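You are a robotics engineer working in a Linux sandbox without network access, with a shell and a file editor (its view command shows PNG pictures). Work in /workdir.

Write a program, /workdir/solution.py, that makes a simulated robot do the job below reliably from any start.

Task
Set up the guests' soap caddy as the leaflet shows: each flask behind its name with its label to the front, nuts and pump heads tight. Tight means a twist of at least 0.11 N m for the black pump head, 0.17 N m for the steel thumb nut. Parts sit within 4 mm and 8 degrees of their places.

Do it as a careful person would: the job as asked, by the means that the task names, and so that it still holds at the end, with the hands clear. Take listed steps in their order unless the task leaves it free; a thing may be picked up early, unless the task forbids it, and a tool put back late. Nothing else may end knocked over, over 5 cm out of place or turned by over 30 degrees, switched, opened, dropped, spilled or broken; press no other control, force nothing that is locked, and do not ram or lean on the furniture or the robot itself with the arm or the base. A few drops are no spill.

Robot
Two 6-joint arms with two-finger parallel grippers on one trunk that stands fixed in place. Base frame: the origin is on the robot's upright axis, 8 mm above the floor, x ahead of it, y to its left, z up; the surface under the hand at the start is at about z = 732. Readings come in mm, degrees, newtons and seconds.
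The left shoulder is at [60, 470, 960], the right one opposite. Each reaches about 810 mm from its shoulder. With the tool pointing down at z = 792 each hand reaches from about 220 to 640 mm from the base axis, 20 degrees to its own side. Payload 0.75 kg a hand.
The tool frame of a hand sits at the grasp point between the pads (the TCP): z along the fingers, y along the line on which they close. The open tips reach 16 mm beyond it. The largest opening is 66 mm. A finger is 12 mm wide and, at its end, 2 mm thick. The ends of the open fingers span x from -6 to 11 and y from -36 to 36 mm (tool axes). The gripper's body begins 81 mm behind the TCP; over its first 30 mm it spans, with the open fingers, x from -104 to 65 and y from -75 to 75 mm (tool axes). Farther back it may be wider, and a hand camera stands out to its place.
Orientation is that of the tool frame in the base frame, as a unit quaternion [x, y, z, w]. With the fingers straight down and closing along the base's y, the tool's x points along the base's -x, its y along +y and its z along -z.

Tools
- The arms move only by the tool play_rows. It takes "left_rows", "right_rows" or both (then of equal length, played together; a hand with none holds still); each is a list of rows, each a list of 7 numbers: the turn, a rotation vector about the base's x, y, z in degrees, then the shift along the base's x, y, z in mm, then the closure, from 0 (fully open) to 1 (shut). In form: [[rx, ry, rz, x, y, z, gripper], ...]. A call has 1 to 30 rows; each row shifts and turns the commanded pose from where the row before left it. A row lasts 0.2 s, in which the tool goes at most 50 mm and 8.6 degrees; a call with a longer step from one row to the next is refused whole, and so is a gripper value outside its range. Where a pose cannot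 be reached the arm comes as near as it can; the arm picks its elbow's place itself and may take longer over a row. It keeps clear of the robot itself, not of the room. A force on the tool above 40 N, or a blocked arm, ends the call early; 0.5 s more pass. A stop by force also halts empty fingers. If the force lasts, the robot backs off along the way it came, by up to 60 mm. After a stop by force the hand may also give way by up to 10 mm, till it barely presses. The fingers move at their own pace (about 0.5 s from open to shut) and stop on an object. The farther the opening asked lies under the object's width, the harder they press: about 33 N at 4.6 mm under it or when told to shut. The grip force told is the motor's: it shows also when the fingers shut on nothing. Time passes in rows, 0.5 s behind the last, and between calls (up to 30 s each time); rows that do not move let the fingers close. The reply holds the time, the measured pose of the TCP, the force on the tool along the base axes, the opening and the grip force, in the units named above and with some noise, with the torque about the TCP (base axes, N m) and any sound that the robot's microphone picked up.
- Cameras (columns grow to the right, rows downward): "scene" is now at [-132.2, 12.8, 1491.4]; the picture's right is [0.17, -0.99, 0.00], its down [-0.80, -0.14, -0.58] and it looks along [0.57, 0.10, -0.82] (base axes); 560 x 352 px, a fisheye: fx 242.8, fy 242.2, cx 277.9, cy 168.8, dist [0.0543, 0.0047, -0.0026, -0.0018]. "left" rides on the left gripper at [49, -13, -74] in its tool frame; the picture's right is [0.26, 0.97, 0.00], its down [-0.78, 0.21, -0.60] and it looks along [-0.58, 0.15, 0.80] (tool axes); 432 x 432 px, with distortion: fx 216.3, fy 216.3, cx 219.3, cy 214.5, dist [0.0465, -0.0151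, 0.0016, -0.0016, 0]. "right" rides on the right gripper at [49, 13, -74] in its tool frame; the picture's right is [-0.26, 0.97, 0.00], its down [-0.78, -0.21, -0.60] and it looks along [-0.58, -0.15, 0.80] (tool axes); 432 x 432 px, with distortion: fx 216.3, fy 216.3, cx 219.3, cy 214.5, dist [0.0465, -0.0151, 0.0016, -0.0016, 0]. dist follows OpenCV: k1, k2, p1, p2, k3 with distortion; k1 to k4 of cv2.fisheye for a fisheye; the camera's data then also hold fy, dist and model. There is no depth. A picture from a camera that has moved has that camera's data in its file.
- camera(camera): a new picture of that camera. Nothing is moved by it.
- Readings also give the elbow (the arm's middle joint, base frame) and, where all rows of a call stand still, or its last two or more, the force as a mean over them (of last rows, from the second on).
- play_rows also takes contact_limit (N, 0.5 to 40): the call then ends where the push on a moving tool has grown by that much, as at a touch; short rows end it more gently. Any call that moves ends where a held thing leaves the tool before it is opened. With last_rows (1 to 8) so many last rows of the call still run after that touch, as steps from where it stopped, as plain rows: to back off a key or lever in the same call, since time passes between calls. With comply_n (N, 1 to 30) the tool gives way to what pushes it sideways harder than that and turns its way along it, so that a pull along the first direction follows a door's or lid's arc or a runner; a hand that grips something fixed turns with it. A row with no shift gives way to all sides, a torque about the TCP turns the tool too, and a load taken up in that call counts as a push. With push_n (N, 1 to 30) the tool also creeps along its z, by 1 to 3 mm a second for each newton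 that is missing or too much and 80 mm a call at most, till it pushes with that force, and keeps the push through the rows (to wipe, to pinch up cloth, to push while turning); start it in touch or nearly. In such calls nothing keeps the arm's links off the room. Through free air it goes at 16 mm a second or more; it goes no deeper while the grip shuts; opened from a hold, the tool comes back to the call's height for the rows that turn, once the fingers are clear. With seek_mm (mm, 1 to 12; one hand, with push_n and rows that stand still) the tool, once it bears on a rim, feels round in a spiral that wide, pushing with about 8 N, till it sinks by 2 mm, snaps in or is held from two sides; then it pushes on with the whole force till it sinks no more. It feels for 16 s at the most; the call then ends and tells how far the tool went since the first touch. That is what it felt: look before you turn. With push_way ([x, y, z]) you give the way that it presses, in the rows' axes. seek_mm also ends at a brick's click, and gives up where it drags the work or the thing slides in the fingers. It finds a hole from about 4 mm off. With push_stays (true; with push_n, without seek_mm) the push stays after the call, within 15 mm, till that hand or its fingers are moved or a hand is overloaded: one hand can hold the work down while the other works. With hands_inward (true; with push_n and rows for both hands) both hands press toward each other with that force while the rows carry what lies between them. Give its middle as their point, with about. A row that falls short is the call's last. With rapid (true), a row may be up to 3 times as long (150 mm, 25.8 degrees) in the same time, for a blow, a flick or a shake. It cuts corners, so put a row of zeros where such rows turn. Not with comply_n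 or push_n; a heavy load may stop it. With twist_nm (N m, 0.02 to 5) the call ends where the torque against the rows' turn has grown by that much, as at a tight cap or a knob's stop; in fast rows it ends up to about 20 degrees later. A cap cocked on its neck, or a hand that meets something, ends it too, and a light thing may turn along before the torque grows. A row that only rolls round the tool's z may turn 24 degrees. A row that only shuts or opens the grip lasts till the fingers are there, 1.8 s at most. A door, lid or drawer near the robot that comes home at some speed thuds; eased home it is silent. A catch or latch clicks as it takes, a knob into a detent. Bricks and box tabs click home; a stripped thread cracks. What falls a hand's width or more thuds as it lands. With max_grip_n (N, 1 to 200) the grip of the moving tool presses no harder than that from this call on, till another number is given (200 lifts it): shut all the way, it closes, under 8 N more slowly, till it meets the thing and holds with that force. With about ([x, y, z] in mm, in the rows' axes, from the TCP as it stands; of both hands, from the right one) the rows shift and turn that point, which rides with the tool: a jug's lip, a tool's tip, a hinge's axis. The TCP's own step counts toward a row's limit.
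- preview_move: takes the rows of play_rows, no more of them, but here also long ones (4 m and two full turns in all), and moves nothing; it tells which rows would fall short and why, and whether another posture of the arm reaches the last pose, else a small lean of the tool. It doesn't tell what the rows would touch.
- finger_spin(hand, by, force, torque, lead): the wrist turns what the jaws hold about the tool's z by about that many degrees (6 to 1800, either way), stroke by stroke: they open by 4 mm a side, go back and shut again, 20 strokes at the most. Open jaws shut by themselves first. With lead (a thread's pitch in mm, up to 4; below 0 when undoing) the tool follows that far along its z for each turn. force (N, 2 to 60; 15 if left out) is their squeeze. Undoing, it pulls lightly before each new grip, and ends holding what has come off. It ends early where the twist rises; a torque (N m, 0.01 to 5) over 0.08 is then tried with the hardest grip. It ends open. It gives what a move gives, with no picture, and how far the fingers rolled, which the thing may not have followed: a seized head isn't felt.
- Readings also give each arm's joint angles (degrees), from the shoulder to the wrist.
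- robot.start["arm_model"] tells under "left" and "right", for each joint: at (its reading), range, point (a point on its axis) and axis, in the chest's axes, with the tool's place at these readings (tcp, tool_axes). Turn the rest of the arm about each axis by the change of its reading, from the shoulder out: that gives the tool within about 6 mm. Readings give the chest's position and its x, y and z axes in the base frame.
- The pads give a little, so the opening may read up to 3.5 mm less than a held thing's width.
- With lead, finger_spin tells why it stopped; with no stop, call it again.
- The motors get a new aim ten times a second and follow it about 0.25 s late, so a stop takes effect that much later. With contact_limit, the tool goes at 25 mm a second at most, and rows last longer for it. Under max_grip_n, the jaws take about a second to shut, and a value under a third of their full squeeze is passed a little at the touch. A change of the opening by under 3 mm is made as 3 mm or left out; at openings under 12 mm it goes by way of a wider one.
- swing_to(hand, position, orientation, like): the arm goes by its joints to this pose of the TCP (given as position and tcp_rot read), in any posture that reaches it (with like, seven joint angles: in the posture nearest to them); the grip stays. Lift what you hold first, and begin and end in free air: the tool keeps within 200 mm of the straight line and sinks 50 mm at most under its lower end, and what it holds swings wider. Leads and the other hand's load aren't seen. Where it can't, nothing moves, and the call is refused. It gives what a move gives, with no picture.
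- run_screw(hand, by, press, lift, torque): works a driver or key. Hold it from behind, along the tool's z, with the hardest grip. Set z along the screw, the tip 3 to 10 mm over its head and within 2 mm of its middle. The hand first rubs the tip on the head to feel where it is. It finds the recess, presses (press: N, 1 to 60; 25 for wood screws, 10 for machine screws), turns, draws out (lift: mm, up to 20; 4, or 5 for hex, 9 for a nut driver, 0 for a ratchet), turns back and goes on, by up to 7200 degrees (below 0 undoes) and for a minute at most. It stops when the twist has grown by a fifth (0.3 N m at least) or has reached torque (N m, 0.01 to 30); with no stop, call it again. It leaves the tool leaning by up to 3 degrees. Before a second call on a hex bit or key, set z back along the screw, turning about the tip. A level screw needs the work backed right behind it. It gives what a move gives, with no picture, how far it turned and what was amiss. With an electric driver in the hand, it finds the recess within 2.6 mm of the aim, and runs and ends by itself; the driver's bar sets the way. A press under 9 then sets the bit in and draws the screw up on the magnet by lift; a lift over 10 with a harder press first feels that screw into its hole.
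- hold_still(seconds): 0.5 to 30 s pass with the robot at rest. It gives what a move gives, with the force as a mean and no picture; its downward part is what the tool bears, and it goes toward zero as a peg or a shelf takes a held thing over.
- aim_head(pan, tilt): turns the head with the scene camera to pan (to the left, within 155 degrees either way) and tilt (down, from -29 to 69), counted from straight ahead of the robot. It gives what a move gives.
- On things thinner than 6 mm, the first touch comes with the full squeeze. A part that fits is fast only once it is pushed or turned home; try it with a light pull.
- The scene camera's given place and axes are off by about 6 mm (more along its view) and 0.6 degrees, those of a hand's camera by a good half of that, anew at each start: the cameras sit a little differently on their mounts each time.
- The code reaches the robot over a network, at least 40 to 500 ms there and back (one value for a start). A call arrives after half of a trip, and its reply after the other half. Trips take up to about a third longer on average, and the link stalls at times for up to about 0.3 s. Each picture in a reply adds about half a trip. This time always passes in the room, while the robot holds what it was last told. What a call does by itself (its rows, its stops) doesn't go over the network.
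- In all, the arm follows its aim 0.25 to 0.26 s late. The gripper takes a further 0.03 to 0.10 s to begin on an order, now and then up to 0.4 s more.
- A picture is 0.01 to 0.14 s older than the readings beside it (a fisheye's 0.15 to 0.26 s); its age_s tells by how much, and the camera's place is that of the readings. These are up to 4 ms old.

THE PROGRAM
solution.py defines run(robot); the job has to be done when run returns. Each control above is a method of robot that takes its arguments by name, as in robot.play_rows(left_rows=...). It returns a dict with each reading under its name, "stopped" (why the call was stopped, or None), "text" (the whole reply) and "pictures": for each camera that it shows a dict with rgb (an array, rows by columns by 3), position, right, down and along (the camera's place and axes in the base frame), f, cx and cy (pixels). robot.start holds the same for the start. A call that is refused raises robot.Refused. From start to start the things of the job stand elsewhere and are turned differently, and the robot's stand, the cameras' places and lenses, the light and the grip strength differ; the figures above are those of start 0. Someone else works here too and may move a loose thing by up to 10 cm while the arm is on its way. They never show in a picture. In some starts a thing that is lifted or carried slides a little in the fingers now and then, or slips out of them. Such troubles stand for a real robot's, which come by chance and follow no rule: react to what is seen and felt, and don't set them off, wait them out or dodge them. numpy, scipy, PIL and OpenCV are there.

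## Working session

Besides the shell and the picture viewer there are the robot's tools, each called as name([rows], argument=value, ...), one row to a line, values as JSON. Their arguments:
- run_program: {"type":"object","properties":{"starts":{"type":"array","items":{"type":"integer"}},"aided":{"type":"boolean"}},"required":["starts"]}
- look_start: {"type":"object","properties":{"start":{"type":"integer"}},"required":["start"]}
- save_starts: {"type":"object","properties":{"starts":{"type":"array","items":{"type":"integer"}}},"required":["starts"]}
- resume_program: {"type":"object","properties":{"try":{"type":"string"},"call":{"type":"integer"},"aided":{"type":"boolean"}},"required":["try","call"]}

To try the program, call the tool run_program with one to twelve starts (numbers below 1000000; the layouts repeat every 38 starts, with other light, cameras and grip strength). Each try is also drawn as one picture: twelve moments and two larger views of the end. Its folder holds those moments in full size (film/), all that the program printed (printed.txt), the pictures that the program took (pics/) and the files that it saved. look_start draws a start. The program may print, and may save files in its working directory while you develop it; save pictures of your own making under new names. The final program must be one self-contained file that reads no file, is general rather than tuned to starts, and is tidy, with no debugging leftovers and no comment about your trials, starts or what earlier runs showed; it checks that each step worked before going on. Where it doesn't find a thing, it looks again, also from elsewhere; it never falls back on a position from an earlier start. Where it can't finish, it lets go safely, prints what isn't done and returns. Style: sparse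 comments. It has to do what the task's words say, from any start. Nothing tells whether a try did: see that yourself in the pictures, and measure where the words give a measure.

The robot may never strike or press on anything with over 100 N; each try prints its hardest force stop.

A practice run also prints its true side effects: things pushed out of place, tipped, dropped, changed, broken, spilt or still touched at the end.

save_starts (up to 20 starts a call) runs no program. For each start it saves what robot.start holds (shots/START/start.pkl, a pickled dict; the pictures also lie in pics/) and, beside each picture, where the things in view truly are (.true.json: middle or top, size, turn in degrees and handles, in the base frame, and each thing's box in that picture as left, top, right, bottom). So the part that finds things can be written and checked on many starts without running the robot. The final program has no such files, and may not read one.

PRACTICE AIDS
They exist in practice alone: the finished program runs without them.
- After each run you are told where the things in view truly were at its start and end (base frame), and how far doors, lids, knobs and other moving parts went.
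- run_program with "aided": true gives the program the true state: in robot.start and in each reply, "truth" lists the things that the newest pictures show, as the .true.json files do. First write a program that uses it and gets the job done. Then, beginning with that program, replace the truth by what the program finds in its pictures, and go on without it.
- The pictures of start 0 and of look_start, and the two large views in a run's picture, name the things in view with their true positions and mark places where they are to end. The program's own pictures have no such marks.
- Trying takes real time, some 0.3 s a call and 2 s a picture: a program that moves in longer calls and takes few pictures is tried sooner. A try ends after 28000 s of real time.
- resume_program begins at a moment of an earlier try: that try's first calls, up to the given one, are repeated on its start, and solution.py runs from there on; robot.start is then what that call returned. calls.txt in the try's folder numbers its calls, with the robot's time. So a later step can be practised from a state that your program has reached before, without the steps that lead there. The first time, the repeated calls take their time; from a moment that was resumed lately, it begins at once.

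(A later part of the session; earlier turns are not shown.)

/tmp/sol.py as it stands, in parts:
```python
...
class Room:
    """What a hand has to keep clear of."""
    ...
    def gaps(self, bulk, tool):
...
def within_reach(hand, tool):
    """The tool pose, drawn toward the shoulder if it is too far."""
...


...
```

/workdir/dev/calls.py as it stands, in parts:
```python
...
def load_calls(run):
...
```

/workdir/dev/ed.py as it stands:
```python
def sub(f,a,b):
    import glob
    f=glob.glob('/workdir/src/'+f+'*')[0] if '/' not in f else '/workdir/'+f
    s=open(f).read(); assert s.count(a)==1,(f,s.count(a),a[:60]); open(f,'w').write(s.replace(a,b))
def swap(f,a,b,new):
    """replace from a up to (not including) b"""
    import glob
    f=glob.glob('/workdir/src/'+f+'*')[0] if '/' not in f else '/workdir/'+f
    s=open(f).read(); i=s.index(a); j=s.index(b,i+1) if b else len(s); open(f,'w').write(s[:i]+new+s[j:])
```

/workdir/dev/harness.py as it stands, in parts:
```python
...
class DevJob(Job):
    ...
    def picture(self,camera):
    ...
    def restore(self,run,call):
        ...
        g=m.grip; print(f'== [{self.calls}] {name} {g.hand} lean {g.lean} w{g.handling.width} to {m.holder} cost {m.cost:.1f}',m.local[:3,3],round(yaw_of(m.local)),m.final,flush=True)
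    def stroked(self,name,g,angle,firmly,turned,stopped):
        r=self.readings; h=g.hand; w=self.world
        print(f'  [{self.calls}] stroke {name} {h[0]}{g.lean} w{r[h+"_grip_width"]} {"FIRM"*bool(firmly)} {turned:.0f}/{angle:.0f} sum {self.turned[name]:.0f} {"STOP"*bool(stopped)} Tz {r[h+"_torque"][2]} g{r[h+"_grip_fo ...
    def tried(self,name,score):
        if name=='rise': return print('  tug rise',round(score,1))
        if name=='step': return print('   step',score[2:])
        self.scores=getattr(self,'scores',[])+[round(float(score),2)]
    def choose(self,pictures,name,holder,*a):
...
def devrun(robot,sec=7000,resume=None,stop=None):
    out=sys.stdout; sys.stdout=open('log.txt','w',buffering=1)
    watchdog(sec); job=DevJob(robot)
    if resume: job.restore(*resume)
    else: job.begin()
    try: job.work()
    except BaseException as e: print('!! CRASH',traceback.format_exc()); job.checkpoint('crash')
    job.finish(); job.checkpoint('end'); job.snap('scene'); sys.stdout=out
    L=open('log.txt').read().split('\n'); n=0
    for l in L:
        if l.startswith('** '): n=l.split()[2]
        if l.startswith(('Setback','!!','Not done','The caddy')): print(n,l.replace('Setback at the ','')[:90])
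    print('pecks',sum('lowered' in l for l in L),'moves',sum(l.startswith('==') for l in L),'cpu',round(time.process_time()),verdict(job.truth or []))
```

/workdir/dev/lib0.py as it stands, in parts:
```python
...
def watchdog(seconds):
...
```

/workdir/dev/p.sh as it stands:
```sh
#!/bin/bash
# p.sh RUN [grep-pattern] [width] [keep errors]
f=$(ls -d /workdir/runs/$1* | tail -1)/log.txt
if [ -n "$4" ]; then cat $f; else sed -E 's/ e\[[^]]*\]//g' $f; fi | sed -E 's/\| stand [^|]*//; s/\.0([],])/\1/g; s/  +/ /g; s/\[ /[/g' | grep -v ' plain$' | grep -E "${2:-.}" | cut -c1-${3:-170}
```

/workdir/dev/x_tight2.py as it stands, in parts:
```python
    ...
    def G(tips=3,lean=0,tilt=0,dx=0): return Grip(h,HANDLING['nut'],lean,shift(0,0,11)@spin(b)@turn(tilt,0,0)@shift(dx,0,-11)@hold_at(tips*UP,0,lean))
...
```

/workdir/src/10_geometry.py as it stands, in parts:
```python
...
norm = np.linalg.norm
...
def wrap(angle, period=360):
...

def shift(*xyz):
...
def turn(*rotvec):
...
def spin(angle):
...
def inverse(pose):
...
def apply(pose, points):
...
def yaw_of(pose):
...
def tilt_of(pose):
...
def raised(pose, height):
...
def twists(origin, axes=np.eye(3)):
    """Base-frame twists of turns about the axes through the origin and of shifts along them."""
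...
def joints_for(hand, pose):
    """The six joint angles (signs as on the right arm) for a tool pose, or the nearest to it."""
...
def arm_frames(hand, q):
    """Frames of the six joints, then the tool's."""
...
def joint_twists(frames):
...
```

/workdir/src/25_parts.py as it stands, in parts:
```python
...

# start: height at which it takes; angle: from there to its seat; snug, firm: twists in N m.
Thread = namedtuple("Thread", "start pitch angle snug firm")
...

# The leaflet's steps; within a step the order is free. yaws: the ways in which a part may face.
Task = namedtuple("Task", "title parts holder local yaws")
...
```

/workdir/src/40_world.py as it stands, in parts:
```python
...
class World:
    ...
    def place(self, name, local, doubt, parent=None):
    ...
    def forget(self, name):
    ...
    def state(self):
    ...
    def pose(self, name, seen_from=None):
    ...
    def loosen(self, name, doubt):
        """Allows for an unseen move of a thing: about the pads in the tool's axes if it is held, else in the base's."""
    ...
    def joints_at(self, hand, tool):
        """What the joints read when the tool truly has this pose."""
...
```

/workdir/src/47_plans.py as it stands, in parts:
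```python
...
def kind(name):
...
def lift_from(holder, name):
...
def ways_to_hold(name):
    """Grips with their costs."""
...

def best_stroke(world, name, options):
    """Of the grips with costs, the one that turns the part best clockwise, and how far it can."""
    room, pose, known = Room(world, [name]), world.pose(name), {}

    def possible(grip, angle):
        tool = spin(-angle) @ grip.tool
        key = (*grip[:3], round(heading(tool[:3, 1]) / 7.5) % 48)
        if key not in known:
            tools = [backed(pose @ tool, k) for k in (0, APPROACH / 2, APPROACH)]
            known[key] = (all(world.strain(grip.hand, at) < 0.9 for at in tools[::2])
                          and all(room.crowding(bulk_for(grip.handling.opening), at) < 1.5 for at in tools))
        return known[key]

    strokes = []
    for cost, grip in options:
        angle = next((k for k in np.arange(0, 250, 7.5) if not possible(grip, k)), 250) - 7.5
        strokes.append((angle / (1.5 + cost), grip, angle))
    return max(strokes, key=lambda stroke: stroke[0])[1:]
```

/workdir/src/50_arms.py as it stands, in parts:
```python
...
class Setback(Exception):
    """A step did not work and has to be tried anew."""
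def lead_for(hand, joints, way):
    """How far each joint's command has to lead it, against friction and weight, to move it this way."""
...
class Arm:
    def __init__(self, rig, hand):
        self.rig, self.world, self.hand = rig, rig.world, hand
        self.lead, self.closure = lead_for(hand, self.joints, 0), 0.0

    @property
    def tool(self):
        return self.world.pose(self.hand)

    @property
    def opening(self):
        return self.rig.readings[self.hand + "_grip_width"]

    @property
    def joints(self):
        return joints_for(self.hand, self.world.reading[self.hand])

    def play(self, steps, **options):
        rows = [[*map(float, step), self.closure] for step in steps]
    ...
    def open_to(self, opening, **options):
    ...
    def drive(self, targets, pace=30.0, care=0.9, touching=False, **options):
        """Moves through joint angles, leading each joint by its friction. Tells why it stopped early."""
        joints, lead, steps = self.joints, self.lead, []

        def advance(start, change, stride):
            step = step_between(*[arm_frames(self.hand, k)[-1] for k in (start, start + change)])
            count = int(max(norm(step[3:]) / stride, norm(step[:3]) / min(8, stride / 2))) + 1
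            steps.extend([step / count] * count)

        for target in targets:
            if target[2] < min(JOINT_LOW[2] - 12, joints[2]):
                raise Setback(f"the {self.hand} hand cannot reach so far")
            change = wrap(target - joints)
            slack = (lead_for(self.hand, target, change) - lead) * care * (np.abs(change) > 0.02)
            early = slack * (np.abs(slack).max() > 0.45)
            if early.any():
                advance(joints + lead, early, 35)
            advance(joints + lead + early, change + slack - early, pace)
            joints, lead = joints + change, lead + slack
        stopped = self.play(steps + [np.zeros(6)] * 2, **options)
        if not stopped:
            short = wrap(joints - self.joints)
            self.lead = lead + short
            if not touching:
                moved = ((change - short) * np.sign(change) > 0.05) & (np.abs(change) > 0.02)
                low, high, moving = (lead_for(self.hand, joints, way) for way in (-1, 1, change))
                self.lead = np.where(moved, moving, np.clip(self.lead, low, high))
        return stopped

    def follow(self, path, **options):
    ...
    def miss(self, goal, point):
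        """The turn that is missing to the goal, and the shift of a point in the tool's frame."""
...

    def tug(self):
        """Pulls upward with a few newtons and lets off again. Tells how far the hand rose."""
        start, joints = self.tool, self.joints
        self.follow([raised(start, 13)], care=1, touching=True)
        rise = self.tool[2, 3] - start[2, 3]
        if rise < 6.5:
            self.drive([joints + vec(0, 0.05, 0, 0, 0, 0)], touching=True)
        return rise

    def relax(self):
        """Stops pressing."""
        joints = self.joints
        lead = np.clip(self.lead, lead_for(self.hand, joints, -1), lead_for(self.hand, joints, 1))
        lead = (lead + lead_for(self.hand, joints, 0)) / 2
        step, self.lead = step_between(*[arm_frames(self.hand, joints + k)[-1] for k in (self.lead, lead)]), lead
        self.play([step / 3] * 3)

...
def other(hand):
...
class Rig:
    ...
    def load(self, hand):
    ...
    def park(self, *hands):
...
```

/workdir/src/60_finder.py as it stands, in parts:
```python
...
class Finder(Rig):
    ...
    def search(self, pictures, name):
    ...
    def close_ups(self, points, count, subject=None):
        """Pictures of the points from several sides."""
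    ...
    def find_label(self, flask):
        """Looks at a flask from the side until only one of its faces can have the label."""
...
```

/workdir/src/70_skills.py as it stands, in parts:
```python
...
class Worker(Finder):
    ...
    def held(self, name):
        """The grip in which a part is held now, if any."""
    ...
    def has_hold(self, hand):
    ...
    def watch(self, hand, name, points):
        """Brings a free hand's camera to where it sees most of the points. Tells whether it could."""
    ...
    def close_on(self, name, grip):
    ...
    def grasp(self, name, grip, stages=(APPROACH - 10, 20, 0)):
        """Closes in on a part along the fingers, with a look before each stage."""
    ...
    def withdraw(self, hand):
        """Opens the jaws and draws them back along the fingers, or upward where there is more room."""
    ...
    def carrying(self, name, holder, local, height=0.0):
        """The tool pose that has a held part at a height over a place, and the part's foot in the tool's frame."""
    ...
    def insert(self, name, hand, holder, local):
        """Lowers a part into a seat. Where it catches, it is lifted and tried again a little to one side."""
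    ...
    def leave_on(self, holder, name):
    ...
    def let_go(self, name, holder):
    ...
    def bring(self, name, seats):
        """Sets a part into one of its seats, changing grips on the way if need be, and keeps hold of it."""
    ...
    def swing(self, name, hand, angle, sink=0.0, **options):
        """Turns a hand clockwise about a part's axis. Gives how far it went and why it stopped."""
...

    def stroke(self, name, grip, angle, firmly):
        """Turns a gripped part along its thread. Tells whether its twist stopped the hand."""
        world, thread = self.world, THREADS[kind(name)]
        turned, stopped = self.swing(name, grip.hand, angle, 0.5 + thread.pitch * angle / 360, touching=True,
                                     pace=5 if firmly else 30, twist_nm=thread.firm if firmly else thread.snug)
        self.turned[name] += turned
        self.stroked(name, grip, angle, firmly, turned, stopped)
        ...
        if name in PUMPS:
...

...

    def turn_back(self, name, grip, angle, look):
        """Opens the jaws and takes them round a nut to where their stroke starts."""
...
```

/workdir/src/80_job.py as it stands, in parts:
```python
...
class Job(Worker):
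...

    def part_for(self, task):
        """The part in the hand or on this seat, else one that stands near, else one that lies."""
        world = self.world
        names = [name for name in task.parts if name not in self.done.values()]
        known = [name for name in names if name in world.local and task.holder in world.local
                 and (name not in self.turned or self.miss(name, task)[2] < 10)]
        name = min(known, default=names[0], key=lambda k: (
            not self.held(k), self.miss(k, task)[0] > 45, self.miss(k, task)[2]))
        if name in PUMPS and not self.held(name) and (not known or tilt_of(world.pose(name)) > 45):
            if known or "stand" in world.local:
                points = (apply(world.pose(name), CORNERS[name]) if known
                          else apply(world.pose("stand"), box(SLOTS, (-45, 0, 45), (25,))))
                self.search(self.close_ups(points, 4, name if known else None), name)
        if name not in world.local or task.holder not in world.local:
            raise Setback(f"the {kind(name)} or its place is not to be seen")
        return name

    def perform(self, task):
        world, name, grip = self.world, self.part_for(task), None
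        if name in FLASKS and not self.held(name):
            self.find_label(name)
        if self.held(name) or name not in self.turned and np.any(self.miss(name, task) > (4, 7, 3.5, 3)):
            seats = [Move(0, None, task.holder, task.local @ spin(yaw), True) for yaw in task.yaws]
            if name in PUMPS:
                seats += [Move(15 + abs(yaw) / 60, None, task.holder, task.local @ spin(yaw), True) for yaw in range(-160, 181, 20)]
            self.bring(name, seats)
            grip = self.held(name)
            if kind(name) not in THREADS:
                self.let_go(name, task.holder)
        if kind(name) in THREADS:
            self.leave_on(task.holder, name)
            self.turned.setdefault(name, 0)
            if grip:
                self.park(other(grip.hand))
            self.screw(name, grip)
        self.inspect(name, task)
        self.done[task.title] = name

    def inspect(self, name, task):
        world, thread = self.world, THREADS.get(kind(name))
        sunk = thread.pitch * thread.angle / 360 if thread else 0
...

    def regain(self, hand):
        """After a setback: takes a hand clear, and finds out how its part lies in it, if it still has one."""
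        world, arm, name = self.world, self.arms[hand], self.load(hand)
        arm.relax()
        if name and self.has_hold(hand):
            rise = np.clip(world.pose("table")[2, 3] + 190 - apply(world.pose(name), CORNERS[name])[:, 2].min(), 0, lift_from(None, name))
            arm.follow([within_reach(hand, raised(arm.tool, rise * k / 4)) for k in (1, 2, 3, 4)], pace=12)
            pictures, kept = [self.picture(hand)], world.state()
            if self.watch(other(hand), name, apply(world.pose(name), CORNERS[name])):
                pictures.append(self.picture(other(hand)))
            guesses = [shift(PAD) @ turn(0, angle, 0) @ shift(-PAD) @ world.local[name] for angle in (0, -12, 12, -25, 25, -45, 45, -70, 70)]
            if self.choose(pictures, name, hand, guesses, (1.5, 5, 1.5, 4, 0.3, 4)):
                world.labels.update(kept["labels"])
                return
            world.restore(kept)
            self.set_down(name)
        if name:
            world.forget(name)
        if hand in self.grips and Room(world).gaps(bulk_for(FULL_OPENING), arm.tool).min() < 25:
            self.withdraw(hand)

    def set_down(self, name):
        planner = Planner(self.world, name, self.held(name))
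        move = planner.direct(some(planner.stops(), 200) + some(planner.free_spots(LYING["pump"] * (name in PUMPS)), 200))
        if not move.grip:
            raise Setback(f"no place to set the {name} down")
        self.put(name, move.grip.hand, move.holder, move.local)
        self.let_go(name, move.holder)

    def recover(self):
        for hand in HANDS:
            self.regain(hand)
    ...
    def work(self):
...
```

```bash
cd /workdir/dev; python3 - <<'EOF'
from ed import *
swap('25','# start: height at which','# The leaflet','''# start: height at which it takes; angle: from there until it is snug; snug, firm: twists in N m that end a stroke.
Thread = namedtuple("Thread", "start pitch angle snug firm")
THREADS = {"nut": Thread(143, 1, 2180, 0.1, 0.25), "pump": Thread(134, 3, 720, 0.12, 0.2)}

''')
swap('50','    def tug(self):','    def relax','')
sub('50','early = slack * (np.abs(slack).max() > 0.45)','early = slack * (np.abs(slack).max() > 0.45 and not touching)')
swap('70','    def stroke(self','    def turn_back','''    def stroke(self, name, task, hand, angle, firmly=False):
        """Turns a gripped part along its thread. Tells whether it was felt to resist."""
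        world, arm, thread = self.world, self.arms[hand], THREADS[kind(name)]
        turned, stopped = self.swing(name, hand, angle, thread.pitch * angle / 360, touching=True,
                                     pace=5 if firmly else 30, twist_nm=thread.firm if firmly else thread.snug)
        twist = arm.twist
        if firmly and name in NUTS and not stopped:
            # The pads slip on a snug nut; a quick roll of the wrist draws it up further than a slow one.
            stopped = arm.play([np.r_[23 * world.reading[hand][:3, 2], 0, 0, 0]], rapid=True)
            turned, twist = turned + 23, (twist + arm.twist) / 2
        self.turned[task.title] += turned
        self.stroked(name, task, hand, angle, firmly, turned, stopped, twist)
        sunk = thread.pitch * min(self.turned[task.title], thread.angle) / 360
        yaw = yaw_of(world.local[name]) - turned * (name in PUMPS) * (0.5 if firmly else 1)
        doubt = (0.2, 0.2, 0.1 if name in NUTS else 7 if stopped or firmly else 3, 0.5, 0.5, 0.4)
        world.place(name, task.local @ shift(0, 0, -sunk) @ spin(yaw), doubt, task.holder)
        if name in PUMPS:
            world.loosen(task.holder, (0.1, 0.1, 0.5, 0.3, 0.3, 0))
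        world.loosen("caddy", (0, 0, 0.2, 0.5, 0.5, 0))
        if stopped and "torque" not in stopped:
            raise Setback(stopped)
        return bool(stopped) or firmly and twist > 0.105

    def screw(self, name, task, grip=None):
        """Runs a part down its thread and tightens it. It may be in a grip already."""
        thread, resists, proofs = THREADS[kind(name)], False, 0
        if grip:
            self.stroke(name, task, grip.hand, max(best_stroke(self.world, name, [(0, grip)], 100)[1], 25))
        for count in range(70):
            left = thread.angle - self.turned[task.title]
            firmly = resists or left < 10
            grip, angle = self.grip_anew(name, grip, 40 if firmly else left, look=firmly or count % 2 == 0)
            resists = self.stroke(name, task, grip.hand, min(angle, 14) if firmly else angle, firmly)
            proofs = proofs + 1 if firmly and resists else max(proofs - 1, 0)
            if proofs == (4 if name in NUTS else 2):
                return self.withdraw(grip.hand)
            if left < -100 and not proofs:
                self.turned[task.title] = thread.angle - 60
        raise Setback(f"the {name} does not get tight")

    def grip_anew(self, name, before, wanted, look):
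        """Takes the best grip for the next stroke, a little higher than for carrying. Gives it and how far it can turn."""
        options = [(cost + 0.7 * bool(before and before.hand != grip.hand), grip._replace(tool=raised(grip.tool, 3.5)))
                   for cost, grip in ways_to_hold(name) if 0 <= grip.lean < 55]
        grip, angle = best_stroke(self.world, name, options, wanted)
        if angle < 10:
            raise Setback(f"no grip turns the {name}")
        if name in NUTS and before and before[:3] == grip[:3]:
            self.turn_back(name, grip, look)
        else:
            if before:
                self.withdraw(before.hand)
            self.park(other(grip.hand))
            self.grasp(name, grip, [APPROACH])
        return grip, angle

''')
swap('70','    def turn_back',None,'''    def turn_back(self, name, grip, look):
        """Opens the jaws and takes them round a nut to where their stroke starts."""
        world, arm = self.world, self.arms[grip.hand]
        arm.open_to(grip.handling.opening)
        rolled = wrap(arm.joints - world.joints_at(grip.hand, world.pose(name) @ grip.tool), 720)[5]
        gone = wrap(yaw_of(world.pose(name) @ grip.tool @ inverse(arm.tool)) - rolled) + rolled
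        arm.follow([world.pose(name) @ spin(-k) @ grip.tool for k in np.linspace(gone, 0, int(abs(gone) / 7.6) + 2)[1:]])
        if look and self.see(grip.hand, "plate", name) is False:
            raise Setback("the plate is not where it was")
        self.close_on(name, grip)
''')
sub('47','def best_stroke(world, name, options):','def best_stroke(world, name, options, wanted):')
sub('47','strokes.append((angle / (1.5 + cost), grip, angle))','strokes.append(((min(angle, wanted) + angle / 1000) / (1.5 + cost), grip, min(angle, wanted)))')
swap('80','    def part_for','    def inspect','''    def part_for(self, task):
        """The part in the hand or on this seat, else one that stands near, else one that lies."""
        world = self.world
        begun = [k for step in STEPS for k in step if k.title in self.turned and k.title != task.title]
        names = [name for name in task.parts if name not in self.done.values() and not any(self.is_on(name, k) for k in begun)]
        known = [name for name in names if name in world.local and task.holder in world.local]
        name = min(known, default=names[0], key=lambda k: (
            not self.held(k), self.miss(k, task)[0] > 45, self.miss(k, task)[2]))
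        if name in PUMPS and not self.held(name) and (not known or tilt_of(world.pose(name)) > 45):
            if known or "stand" in world.local:
                points = (apply(world.pose(name), CORNERS[name]) if known
                          else apply(world.pose("stand"), box(SLOTS, (-45, 0, 45), (25,))))
                self.search(self.close_ups(points, 4, name if known else None), name)
        if name not in world.local or task.holder not in world.local:
            raise Setback(f"the {kind(name)} or its place is not to be seen")
        return name

    def is_on(self, name, task):
        return self.world.parent.get(name) == task.holder and self.miss(name, task)[2] < 10

    def perform(self, task):
        name, grip = self.part_for(task), None
        if name in FLASKS and not self.held(name):
            self.find_label(name)
        if not (self.is_on(name, task) and (task.title in self.turned or np.all(self.miss(name, task) < (4, 7, 3.5, 3)))):
            self.turned.pop(task.title, None)
            seats = [Move(0, None, task.holder, task.local @ spin(yaw), True) for yaw in task.yaws]
            if name in PUMPS:
                seats += [Move(15 + abs(yaw) / 60, None, task.holder, task.local @ spin(yaw), True) for yaw in range(-160, 181, 20)]
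            self.bring(name, seats)
            grip = self.held(name)
            if kind(name) not in THREADS:
                self.let_go(name, task.holder)
        if kind(name) in THREADS:
            if grip:
                self.park(other(grip.hand))
            self.leave_on(task.holder, name)
            self.turned.setdefault(task.title, 0)
            self.screw(name, task, grip)
        self.inspect(name, task)
        self.done[task.title] = name

''')
swap('80','    def regain','    def set_down','''    def regain(self, hand):
        """After a setback: takes a hand clear, with its part if it still has one that is not stuck."""
        world, arm, name = self.world, self.arms[hand], self.load(hand)
        arm.relax()
        if name and self.has_hold(hand):
            height = apply(world.pose(name, "table"), CORNERS[name])[:, 2].min()
            rise = np.clip(190 - height, 0, lift_from(None, name))
            if not arm.follow([within_reach(hand, raised(arm.tool, rise * k / 4)) for k in (1, 2, 3, 4)], pace=12):
                if self.find_in_hand(name, hand):
                    return
                self.set_down(name)
        if name:
            world.forget(name)
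        if hand in self.grips and (name or Room(world).gaps(bulk_for(FULL_OPENING), arm.tool).min() < 25):
            self.withdraw(hand)

    def find_in_hand(self, name, hand):
        """Finds out how far a part has swung between the pads. Tells whether it could."""
        world, pictures = self.world, [self.picture(hand)]
        if self.watch(other(hand), name, apply(world.pose(name), CORNERS[name])):
            pictures.append(self.picture(other(hand)))
        kept = world.state()
        guesses = [shift(PAD) @ turn(0, k, 0) @ shift(-PAD) @ world.local[name] for k in (0, -12, 12, -25, 25, -45, 45, -70, 70)]
        found = self.choose(pictures, name, hand, guesses, (1.5, 5, 1.5, 4, 0.3, 4))
        if found:
            world.labels.update(kept["labels"])
        else:
            world.restore(kept)
        return found

''')
swap('dev/harness.py','    def stroked','    def tried','''    def stroked(self,name,task,h,angle,firmly,turned,stopped,twist):
        r=self.readings; w=self.world; T=self.truth or []; C=[t['yaw'] for t in T if ('bottle caddy' if name in NUTS else task.holder.split()[0]) in t['name']]
        y=[int(wrap(c-t["yaw"])) for t in T for c in C if kind(name) in t["name"] and norm(t["centre"]-w.pose(name)[:3,3])<35]
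        print(f'  [{self.calls}] stroke {name} {h[0]}{self.grips[h].lean} w{r[h+"_grip_width"]} {"FIRM"*bool(firmly)} {turned:.0f}/{angle:.0f} sum {self.turned[task.title]:.0f} {"STOP"*bool(stopped)} Tz {twist:.2f} g{r[h+"_grip_force"]:.0f} y{y} F',np.round(r[h+'_wrist_force']),'pad',apply(inverse(w.pose(name))@w.pose(h),PAD))
''')
sub('dev/harness.py','''    for l in L:
        if l.startswith('** '): n=l.split()[2]
        if l.startswith(('Setback','!!','Not done','The caddy')): print(n,l.replace('Setback at the ','')[:90])
''','''    O=[]
    for l in L:
        if l.startswith('** '): n=l.split()[2]
        if l.startswith(('Setback','!!','Not done','The caddy')): O.append(f'{n} '+l.replace('Setback at the ','').replace('play_rows ','')[:90])
    print(*O[:7],*O[7:][-1:],sep='\\n')
''')
sub('dev/harness.py',"        if name=='rise': return print('  tug rise',round(score,1))\n","")
EOF
grep -n "def joints_for" -A32 ../src/10_geometry.py; grep -n "JOINT_LOW" ../src/10_geometry.py
```

```text
115:def joints_for(hand, pose):
116-    """The six joint angles (signs as on the right arm) for a tool pose, or the nearest to it."""
117-    wrist = pose[:3, 3] - pose[:3, 2] * HAND_LENGTH - SHOULDER[hand]
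118-    span = min(max(norm(wrist), 60), UPPER_ARM + FOREARM - 0.1)
119-    slope = np.arctan2(norm(wrist[:2]), wrist[2]) / RAD
120-    upper = slope - np.arccos((UPPER_ARM ** 2 + span ** 2 - FOREARM ** 2) / (2 * UPPER_ARM * span)) / RAD
121-    fore = slope + np.arccos((FOREARM ** 2 + span ** 2 - UPPER_ARM ** 2) / (2 * FOREARM * span)) / RAD
122-    m = (spin(heading(wrist)) @ turn(0, fore, 0))[:3, :3].T @ pose[:3, :3]
123-    return vec(heading(wrist), upper - ELBOW_BEND, fore - upper + ELBOW_BEND,
124-               heading(m[:, 2]), tilt_of(m), heading((-m[2, 0], m[2, 1])))
125-
126-
127-def arm_frames(hand, q):
128-    """Frames of the six joints, then the tool's."""
129-    waist = shift(SHOULDER[hand]) @ spin(q[0])
130-    upper = waist @ turn(0, q[1] + ELBOW_BEND, 0)
131-    elbow = upper @ shift(0, 0, UPPER_ARM) @ turn(0, q[2] - ELBOW_BEND, 0)
132-    fore = elbow @ shift(0, 0, FOREARM) @ spin(q[3])
133-    wrist = fore @ turn(0, q[4], 0)
134-    roll = wrist @ spin(q[5])
135-    return waist, upper, elbow, fore, wrist, roll, roll @ shift(0, 0, HAND_LENGTH)
136-
137-
138-def joint_twists(frames):
139-    axes = np.array([frame[:3, k] for frame, k in zip(frames, (2, 1, 1, 2, 1, 2))])
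140-    points = np.array([frame[:3, 3] for frame in frames[:6]])
141-    return np.hstack([axes, np.cross(points, axes)]).T * RAD
112:JOINT_LOW, JOINT_HIGH = vec(-150, -95, 32, -165, 15, -167), vec(150, 67, 165, 165, 121, 167)
```

```bash
cd /workdir/dev; python3 - <<'EOF'
from ed import *
sub('70','rolled = wrap(arm.joints - world.joints_at(grip.hand, world.pose(name) @ grip.tool), 720)[5]','rolled = arm.joints[5] - world.joints_at(grip.hand, world.pose(name) @ grip.tool)[5]')
sub('70','return bool(stopped) or firmly and twist > 0.105','return bool(stopped) or twist > (0.105 if firmly else 0.17)')
sub('50','''    @property
    def joints(self):''','''    @property
    def twist(self):
        return self.rig.readings[self.hand + "_torque"][2]

    @property
    def joints(self):''')
EOF
cat > x_tight3.py <<'EOF'
import sys; sys.path.insert(0,'/workdir/dev')
from harness import *
class Stop(Exception): pass
class J(DevJob):
    def stroke(self,name,task,hand,angle,firmly=False):
        if self.turned[task.title]>2100: raise Stop(name,hand)
        return super().stroke(name,task,hand,min(angle,2150-self.turned[task.title]),firmly)
def run(robot):
    out=sys.stdout; sys.stdout=open('log.txt','w',buffering=1)
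    watchdog(2500); job=J(robot); job.restore('041_start386',270); w=job.world
    try: job.work()
    except Stop as e: nut,h=e.args
    a=job.arms[h]; g=job.grips[h]
    def yaw():
        y=[int(t['yaw']) for t in job.truth if 'bottle caddy' in t['name'] or 'nut' in t['name'] and t['centre'][2]>850]; return int(wrap(y[0]-y[-1]))
    y0=yaw()-list(job.turned.values())[0]; print('lean',g.lean,file=out)
    for N,kinds in [(10,'ss'),(15,'ss'),(20,'ssffff'),(25,'ss'),(200,'ssfff')]:
        o=[]
        for k in kinds:
            a.open_to(30,max_grip_n=N); g,_=job.grip_anew(nut,g,40,True); a.open_to(0)
            if k=='s': job.swing(nut,h,20,0,touching=True,pace=5)
            else: a.play([np.r_[23*w.reading[h][:3,2],0,0,0]],rapid=True)
            o.append(f'{k}{wrap(yaw()-y0):.0f}:{a.twist}')
        print(N,job.readings[h+'_grip_force'],*o,file=out)
    job.withdraw(h)
EOF
cp x_tight3.py ../solution.py
```

```text
(no output)
```

resume_program(try="041_start386", call=270, aided=true)

```text
start 386: the program ran to its end; ended at 1022 s after 261 calls; force stops 0; side effects: none; picture: runs/051_start386/film.png
truly, at the start (base frame, mm): black bottle caddy middle [459.0, -42.0, 822.0], turned -86.0 degrees; steel drip dish middle [274.0, 228.0, 756.0], turned 81.0 degrees; teal shampoo flask middle [571.0, 275.0, 820.0], turned -102.0 degrees; pink conditioner flask middle [429.0, 322.0, 820.0], turned 54.0 degrees; orange shower gel flask middle [538.0, 150.0, 820.0], turned -75.0 degrees; silver lock plate middle [269.0, -27.0, 766.0], turned -117.0 degrees; steel thumb nut middle [278.0, -186.0, 756.0], turned -107.0 degrees; steel thumb nut middle [345.0, -320.0, 756.0], turned -129.0 degrees; black pump head middle [443.0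, -293.0, 838.0], turned -71.0 degrees; black pump head middle [463.0, -352.0, 838.0], turned -71.0 degrees; black pump head middle [482.0, -438.0, 769.0], turned -100.0 degrees; grey drying stand middle [470.0, -350.0, 806.0], turned -71.0 degrees; grey plate rest middle [269.0, -27.0, 756.0], turned -117.0 degrees
truly, at the end (base frame, mm): black bottle caddy middle [459.0, -40.0, 822.0], turned -86.0 degrees; steel drip dish middle [429.0, -43.0, 766.0], turned -86.0 degrees; teal shampoo flask middle [479.0, 23.0, 830.0], turned -85.0 degrees; pink conditioner flask middle [484.0, -38.0, 830.0], turned -86.0 degrees; orange shower gel flask middle [488.0, -100.0, 830.0], turned -85.0 degrees; silver lock plate middle [483.0, -38.0, 883.0], turned 94.0 degrees; steel thumb nut middle [476.0, 73.0, 893.0], turned -74.0 degrees; steel thumb nut middle [345.0, -320.0, 756.0], turned -129.0 degrees; black pump head middle [443.0, -293.0, 838.0], turned -71.0 degrees; black pump head middle [463.0, -352.0, 838.0], turned -71.0 degrees; black pump head middle [482.0, -438.0, 769.0], turned -100.0 degrees; grey plate rest middle [269.0, -27.0, 756.0], turned -117.0 degrees; grey drying stand middle [470.0, -350.0, 806.0], turned -71.0 degrees; soap caddy leaflet middle [750.0, 306.0, 881.0], turned -98.0 degrees
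lean 10
10 8.5 s-1:0.16 s-0:0.09
15 12.6 s-0:0.14 s1:0.1
20 18.1 s3:0.14 s4:0.16 f6:0.16 f6:0.18 f6:0.14 f6:0.14
25 22.4 s6:0.05 s7:0.16
200 32.9 s9:0.2 s11:0.23 f14:0.19 f14:0.29 f15:0.27
```

```bash
cd /workdir; dev/p.sh 041_start380 '.' 170 | awk '/== \[430\]/{f=1} f' | head -14; cd dev;  python3 calls.py 041_start380 441 449 | sed -E 's/  +/ /g'; python3 - <<'EOF'
from calls import *
for n,c,k,r,P in load_calls('041_start380'):
    if n in (444,445,446,447): print(n,r['right_joint angles'],r['right_elbow'],joints_for('right',P['right']),np.array(k['right_rows'])[:3,:6].round(1).tolist())
EOF
cd ..; echo; dev/p.sh 041_start381 '.' 170 | awk '/^== /{f=1} f' | grep -v step | head -24
```

```text
== [430] second nut right lean -38 w23 to table cost 5.1 [330. 160. 0.] 0 False
#125 [435] right second 0.62/198/2.4
#126 [437] right second 0.64/218/1.9
#127 [440] right second 0.61/264/0.7
!! [447] play_rows stopped in row 1 (right hand): the force on the tool passed its limit at 41 N (the readings are from after the stop); the commanded pose is now the mea
#128 [449] right second 0.79/207/1.8
#129 [451] right second 0.70/208/0.7
#130 [453] right second 0.65/213/0.7
 step [0.1 -1.9 -0.9 -10.9]
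 step [0.1 0.3 0.9 -7. ]
 step [-0. -0.1 0.4 -7.3]
 step [-0.4 0.1 -0.9 -5.8]
 step [0.3 0.1 0.7 -4.2]
 step [0.1 0.8 -0.4 -2.4]
441 r 4 [ -0.8 1.7 -0.3 -0.4 8.5 -26.1] 0.44 {} P [ 312.2 -197.8 740.9] w 37.4 F [-7.2, -11.7, 15.3] T 0.22 
442 r 3 [ 0.2 -0.2 -0.1 -0. 1.6 0.5] 0.44 {} P [ 313.8 -196.3 741. ] w 37.4 F [-6.2, -11.9, 14.9] T 0.21 
443 r 3 [-0.4 0.3 0.2 -1.6 -0.6 -1.1] 0.44 {} P [ 313.8 -196.3 740.7] w 37.4 F [-6.6, -13.8, 17.3] T 0.27 
444 r 3 [-0.2 -0.1 0.5 -1.2 0.4 -0.3] 0.44 {} P [ 313.8 -196.3 740.7] w 37.1 F [-3.3, -14.3, 16.8] T 0.3 
445 r 3 [-0.2 -0.1 0.5 -1.2 0.4 -0.3] 0.44 {} P [ 313.6 -196.1 740.7] w 36.7 F [-2.9, -13.8, 16.8] T 0.22 
446 r 3 [-0.1 0.2 0.1 -1.1 0.2 -0.4] 0.44 {} P [ 313.5 -196.1 740.7] w 36.7 F [-1.1, -10.2, 13.9] T -0.05 
447 r 3 [0. 0. 0. 0. 0. 0.] 1.0 {} P [ 309.7 -193.5 740.8] w 23.0 F [-0.9, -1.0, 1.2] T 0.08 stopped in row 1 (right hand): the force on the to
448 r 9 [ 1.1 -1.6 0. 4.7 3.1 40.3] 1.0 {} P [ 315.3 -191.5 774.9] w 23.0 F [4.3, 3.5, -5.5] T 0.02 
444 [32.9, 28.5, 0.0, 138.2, 126.5, 29.3, 21.3] [224.0, -363.9, 1194.9] [ 33.7  28.8 138.3 124.6  29.8  17. ] [[-0.2, -0.1, 0.5, -1.2, 0.4, -0.3], [0.0, 0.0, 0.0, 0.0, 0.0, 0.0], [0.0, 0.0, 0.0, 0.0, 0.0, 0.0]]
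445 [32.9, 28.5, 0.0, 138.2, 126.3, 29.3, 21.3] [224.0, -363.9, 1194.9] [ 33.7  28.8 138.2 124.1  29.7  17.3] [[-0.2, -0.1, 0.5, -1.2, 0.4, -0.3], [0.0, 0.0, 0.0, 0.0, 0.0, 0.0], [0.0, 0.0, 0.0, 0.0, 0.0, 0.0]]
446 [33.0, 28.3, 0.0, 138.0, 125.5, 28.8, 22.4] [222.9, -363.9, 1195.8] [ 33.9  28.7 138.1 123.5  29.1  18.2] [[-0.1, 0.2, 0.1, -1.1, 0.2, -0.4], [0.0, 0.0, 0.0, 0.0, 0.0, 0.0], [0.0, 0.0, 0.0, 0.0, 0.0, 0.0]]
447 [33.7, 28.3, 0.0, 138.1, 125.2, 28.8, 22.2] [222.1, -362.0, 1196.1] [ 34.4  28.6 138.1 123.   29.3  18. ] [[0.0, 0.0, 0.0, 0.0, 0.0, 0.0], [0.0, 0.0, 0.0, 0.0, 0.0, 0.0], [0.0, 0.0, 0.0, 0.0, 0.0, 0.0]]

== [32] dish left lean -20 w1.5 to caddy cost 3.2 [0. -31.1 10. ] 0 True
#11 [35] left dish 0.84/278/2.3
#12 [38] left dish 0.85/345/1.3
#13 [41] left dish 0.84/369/0.8
#14 [45] left dish 0.84/224/1.4
#15 [49] left caddy 0.52/895/3.6 | dish 0.84/219/3.6
#16 [50] right caddy 0.53/1365/1.7 | dish 0.66/249/1.6
#17 [52] left caddy 0.53/880/5.2 | dish 0.82/222/1.4
#18 [53] right caddy 0.54/1310/0.6 | dish 0.60/258/3.9
#19 [54] left caddy 0.53/970/1.4 | dish 0.82/222/0.8
#20 [55] right caddy 0.52/1315/0.7 | dish 0.59/260/2.6
 [68] lowered dish [-0.4 0.3 -0.1 1.6 -0. 2.7] [-3.4, 2.4, 6.9] 2.0
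#21 [70] left caddy 0.48/870/1.4 | dish 0.84/218/2.0
#22 [71] right caddy 0.53/1330/0.8 | dish 0.62/261/1.4
 [79] lowered dish [0.6 -0.1 0.2 -3.3 0. 1.9] [-6, 8.7, 1.5] 2.0
#23 [81] left caddy 0.45/930/1.5 | dish 0.83/220/2.4
#24 [82] right caddy 0.54/1270/0.3 | dish 0.48/220/4.7
 [82] down dish [-0.2 0.7 -0.2 0.4 1.1 -1.6] [-9.5, 16.3, 3.2] 2.0
!! [85] play_rows stopped in row 6 (left hand): the force on the tool passed its limit at 40 N (the readings are from after the stop); the commanded pose is now the measu
#25 [86] left caddy 0.20/1010/2.2 | dish 0.34/357/2.9
#26 [87] right caddy 0.59/1030/2.3 | dish 0.79/273/2.2
 [87] left dish [-0.5 -0.1 0.5 3.9 1.3 0.3]
Setback at the drip dish: the dish does not sit right
** CHECKPOINT 87 t 154.8 cpu 60 recover
```

```bash
cd /workdir/dev;  python3 calls.py 041_start381 78 85 | sed -E 's/  +/ /g'; cat > t_tau.py <<'EOF'
from calls import *
np.set_printoptions(precision=2)
def reading(r,h): return shift(r[h+'_position'])@turn(Rotation.from_quat(r[h+'_tcp_rot']).as_rotvec(degrees=True))
def tau(r,h):
    P=reading(r,h); q=joints_for(h,P); G=np.linalg.solve(twists(P[:3,3]),joint_twists(arm_frames(h,q)))
    return q,-(G[:3].T@np.array(r[h+'_torque'])+G[3:].T@np.array(r.get(h+'_mean force',r[h+'_wrist_force']))/RAD/1000)
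if __name__=='__main__':
  for run in ('041_start380','041_start381','041_start382','041_start383','041_start384','041_start386'):
    C=load_calls(run)
    for h in HANDS:
        D=[]
        for (n0,_,_,r0,_),(n,c,k,r,P) in zip(C,C[1:]):
            if h+'_rows' in k and not r['stopped'] and r[h+'_position'][2]>930 and r[h+'_grip_width']>30 and not np.any(np.array(k[h+'_rows'])[-1,:6]):
                q0,_=tau(r0,h); q,t=tau(r,h); D.append((q-q0,t,lead_for(h,q,1)-lead_for(h,q,0)))
        dq,t,f=map(np.array,zip(*D)); print(run[-3:],h[0],len(D),'p10',np.percentile(t/f,10,axis=0),'p90',np.percentile(t/f,90,axis=0),'max',np.abs(t/f).max(0))
EOF
python3 t_tau.py
```

```text
78 l 3 [ 0.8 0.2 -0.2 -0.3 3. -3.1] 1.0 {} P [ 345. -100.3 763. ] w 2.0 F [1.6, -3.0, 0.8] T 0.03 
79 l 3 [-0.4 -0.5 -0.1 1.7 -1.1 -2.5] 1.0 {} P [345.9 -98.1 758.4] w 2.0 F [-6.0, 8.7, 1.5] T 0.02 
80 l 3 [ 0.2 1. 0.2 -0.6 -2.9 -3.6] 1.0 {} P [ 347.1 -100.3 755.3] w 2.0 F [-9.5, 16.3, 3.2] T -0.06 
83 l 3 [-0.7 -0.4 -0.2 1.1 -1.9 8.4] 1.0 {} P [ 346.8 -100.5 755. ] w 2.0 F [4.5, -5.1, 7.0] T -0.11 
84 l 3 [0. 0. 0. 0. 0. 0.] 0.73 {} P [353.1 -99.9 754.7] w 17.1 F [9.3, -12.0, 3.2] T -0.06 
85 l 8 [-1.5 -0.7 -0.1 3.7 17.1 74.1] 0.73 {} P [346.3 -86.1 760.5] w 18.2 F [-7.4, 11.7, 1.4] T -0.02 stopped in row 6 (left hand): the force on the too
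380 l 48 p10 [ -1.2   -1.   -10.58  -0.65 -10.21  -0.37] p90 [1.2  0.18 9.13 1.02 8.86 0.39] max [ 8.12  1.33 11.52  1.97 11.96  0.67]
380 r 71 p10 [ -3.02  -0.99 -10.    -0.98  -9.46  -0.4 ] p90 [1.25 0.27 7.11 0.58 6.49 0.38] max [16.01  1.44 11.54  3.51 12.15  0.71]
381 l 54 p10 [-5.75 -0.69 -7.76 -1.9  -7.69 -0.36] p90 [1.65 0.38 6.83 2.76 5.67 0.37] max [13.21  1.37  9.73  4.18 10.82  0.67]
381 r 23 p10 [-1.68 -1.12 -8.89 -1.41 -7.6  -0.19] p90 [1.08 0.11 6.24 0.51 4.16 0.35] max [1.83 1.6  9.96 1.62 9.61 0.54]
382 l 88 p10 [-1.23 -1.23 -8.47 -0.5  -7.73 -0.37] p90 [1.22 0.12 6.94 0.95 6.89 0.32] max [14.21  1.48  9.91  1.62 14.27  0.6 ]
382 r 88 p10 [-1.55 -0.69 -7.89 -1.12 -8.1  -0.33] p90 [1.07 0.13 5.68 0.54 5.22 0.38] max [16.72  1.02  8.84  2.82 10.55  0.71]
383 l 90 p10 [-1.12 -1.16 -8.96 -0.49 -8.36 -0.37] p90 [1.36 0.18 5.73 1.04 4.86 0.35] max [ 2.57  1.45 10.1   1.39 10.89  0.66]
383 r 90 p10 [ -1.65  -1.09 -10.54  -1.26 -10.73  -0.42] p90 [1.4  0.17 6.9  0.72 6.22 0.29] max [ 5.43  1.43 11.51  2.13 13.29  0.77]
384 l 86 p10 [-0.99 -0.88 -7.92 -0.68 -8.04 -0.4 ] p90 [2.4  0.2  7.39 0.99 7.48 0.34] max [ 9.74  1.34  9.24  2.65 11.03  0.72]
384 r 71 p10 [ -1.85  -1.33  -9.41  -1.08 -10.01  -0.27] p90 [1.3  0.22 6.1  0.48 6.21 0.31] max [10.43  1.79 12.83  2.08 15.14  0.71]
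386 l 24 p10 [-3.91 -0.6  -7.83 -1.53 -7.43 -0.53] p90 [2.66 0.02 7.11 0.87 8.21 0.17] max [ 9.    0.95  8.72  2.56 10.62  0.88]
386 r 48 p10 [-5.65 -1.09 -9.01 -1.5  -7.86 -0.35] p90 [5.01 0.26 6.7  1.81 5.65 0.33] max [12.9   1.6  11.77  3.56 11.97  0.69]
```

```bash
cd /workdir/dev; python3 - <<'EOF'
from calls import *
A=[];B=[]
for run in ('041_start380','041_start381','041_start382','041_start383','041_start384','041_start386'):
    C=load_calls(run)
    for h in HANDS:
        for (n0,_,k0,r0,_),(n,c,k,r,P) in zip(C,C[1:]):
            if h+'_rows' in k and not r['stopped']:
                if r[h+'_position'][2]>930 and r[h+'_grip_width']>30: A.append(r[h+'_wrist_force'][2])
                if k[h+'_rows'][-1][6]==1 and r0[h+'_grip_force']<5: B.append((round(r0[h+'_wrist_force'][2]),round(r[h+'_grip_width']),round(r0[h+'_position'][2]),run[-3:],n))
print(np.percentile(A,[0,1,10,50,90,99,100])); print(np.percentile([b[0] for b in B],[10,50,75,90]),sorted(B)[-14:])
EOF
cd ..; dev/p.sh 041_start380 'lowered|down|Setb|== ' 150 | awk '/== .*orange/{f=1} f' | head -16;  dev/p.sh 041_start382 'lowered|down|Setb|== ' 150 | grep -E 'teal' | head -32
```

```text
[-7.9 -6.8 -4.9 -0.6  3.7  4.8  5.5]
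[-2.  0.  2.  3.] [(3, 23, 753, '382', 442), (3, 23, 760, '382', 412), (3, 23, 772, '386', 280), (3, 23, 897, '383', 326), (3, 23, 899, '382', 574), (3, 23, 906, '384', 757), (3, 23, 906, '384', 769), (3, 41, 763, '382', 370), (3, 41, 765, '380', 398), (4, 2, 756, '380', 73), (4, 2, 771, '386', 42), (4, 23, 880, '382', 108), (4, 23, 888, '386', 128), (4, 23, 893, '382', 857)]
== [201] orange flask left lean 0 w23 to table cost 3.1 [490. 200. 0.] 0 False
 [229] lowered orange flask [0.2 0.1 0.2 0.2 0.3 -0.8] [-5.7, 4.9, 6] 22.3
== [233] orange flask left lean 30 w23 to caddy cost 0.6 [62. 25.2 10. ] 0 True
 [267] lowered orange flask [1.2 -0.5 0.1 -1.5 -1.3 30.4] [-10.6, 7.1, 3.1] 23.0
 [281] lowered orange flask [1.4 -0.8 0.5 -0.1 1.2 25.4] [-8.9, 6.4, -0.4] 23.0
 [284] down orange flask [-2.7 -1. 1.9 2.8 -5.7 3.5] [9.8, -8, -0.8] 23.0
Setback at the orange flask: the orange flask does not go into its place
== [316] orange flask left lean 30 w23 to caddy cost 0.0 [62. 25.2 10. ] 0 True
 [338] lowered orange flask [0.8 -0.1 0. -1.4 -1. 31. ] [-5, 3.3, 5] 23.0
 [353] lowered orange flask [0.8 -0.2 0.3 -1.1 -0.1 30.8] [1.5, 1.4, 4.3] 23.0
 [366] lowered orange flask [-0.4 0.2 -0.3 -0.8 -4. 34.4] [-9.3, 6, 3.7] 22.7
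 [379] lowered orange flask [2.1 -1. -0.1 4.4 4.2 27. ] [-2.1, 1.8, 0.5] 22.7
 [382] down orange flask [-0.3 0.5 0.4 0.1 0.2 1.6] [12.5, -8, -0.7] 22.7
== [387] plate right lean 30 w42 to caddy cost 3.2 [0. 25.2 131. ] 0 True
 [422] lowered plate [0.5 1.4 0. -1.2 0.4 9.6] [-10.7, -9.4, -1.6] 41.4
 [425] down plate [0.1 0.2 -0.1 0.4 -1.9 -0.6] [10.1, 7.3, -0.7] 41.4
== [205] teal flask left lean 0 w23 to caddy cost 0.0 [-62. 25.2 10. ] 0 True
 [238] lowered teal flask [-1. 0.6 0.1 -1.2 -1.2 24.7] [-3.2, 2.3, 1.3] 22.6
 [241] down teal flask [-3.3 -1.7 2.3 3.8 -7.1 1. ] [0.6, -2, 4] 22.6
Setback at the teal flask: the teal flask does not go into its place
== [273] teal flask left lean 0 w23 to caddy cost 0.0 [-62. 25.2 10. ] 0 True
 [293] lowered teal flask [-0.7 0.5 0.1 -1.4 -0.7 28.9] [-1.3, 0.6, 1.1] 22.6
 [296] down teal flask [-3.3 -1.6 1.6 3.4 -6.9 2. ] [1.4, -0.8, 7.7] 22.6
Setback at the teal flask: the teal flask does not go into its place
== [328] teal flask left lean 0 w23 to caddy cost 0.0 [-62. 25.2 10. ] 0 True
 [349] lowered teal flask [-0.8 0.5 -0.4 -1.3 -0.5 28.1] [-1.8, 0.2, 1.4] 22.6
 [352] down teal flask [-0.5 0.3 0.1 1.6 -0.8 -1.9] [6.6, -2.4, 11.5] 22.6
```

```bash
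cd /workdir; ls; wc -l src/*.py; ls dev; cat dev/mkdev.sh
```

```text
dev
pics
runs
shots
solution.py
src
src_old1
src_old2
src_old3
src_old4
src_old5
start0
   141 src/10_geometry.py
    98 src/20_solids.py
    99 src/25_parts.py
   189 src/30_pictures.py
   137 src/40_world.py
   118 src/45_room.py
   212 src/47_plans.py
   113 src/48_search.py
   280 src/50_arms.py
   149 src/60_finder.py
   243 src/70_skills.py
   181 src/80_job.py
  1960 total
__pycache__
ba0.py
build.py
calls.py
core.py
core_old.py
ed.py
fr.py
g_all.py
g_caddy.py
g_caddy2.py
g_finger.py
g_lines.py
g_mount.py
g_nut.py
g_parts.py
harness.py
lay.py
lib0.py
mkdev.sh
mont.py
o.txt
o1.txt
o2.txt
p.sh
par.sh
poses.pkl
shapes.py
show.py
sv.py
sv2.py
t1.py
t2.py
t3.py
t4.py
t5.py
t6.py
t7.py
t8.py
t9.py
t_det.py
t_find.py
t_inn.py
t_lab.py
t_ly.py
t_p.py
t_plan.py
t_pp.py
t_pp2.py
t_pv.py
t_pv2.py
t_rng.py
t_tau.py
tab.py
variants.py
x_nut.py
x_tight.py
x_tight2.py
x_tight3.py
zoom.py
#!/bin/bash
# mkdev.sh [resume-tuple]
cat > /workdir/solution.py <<EOT
import sys; sys.path.insert(0,'/workdir/dev')
from harness import *
def run(robot): devrun(robot,${2:-7000},${1:-None})
EOT
```

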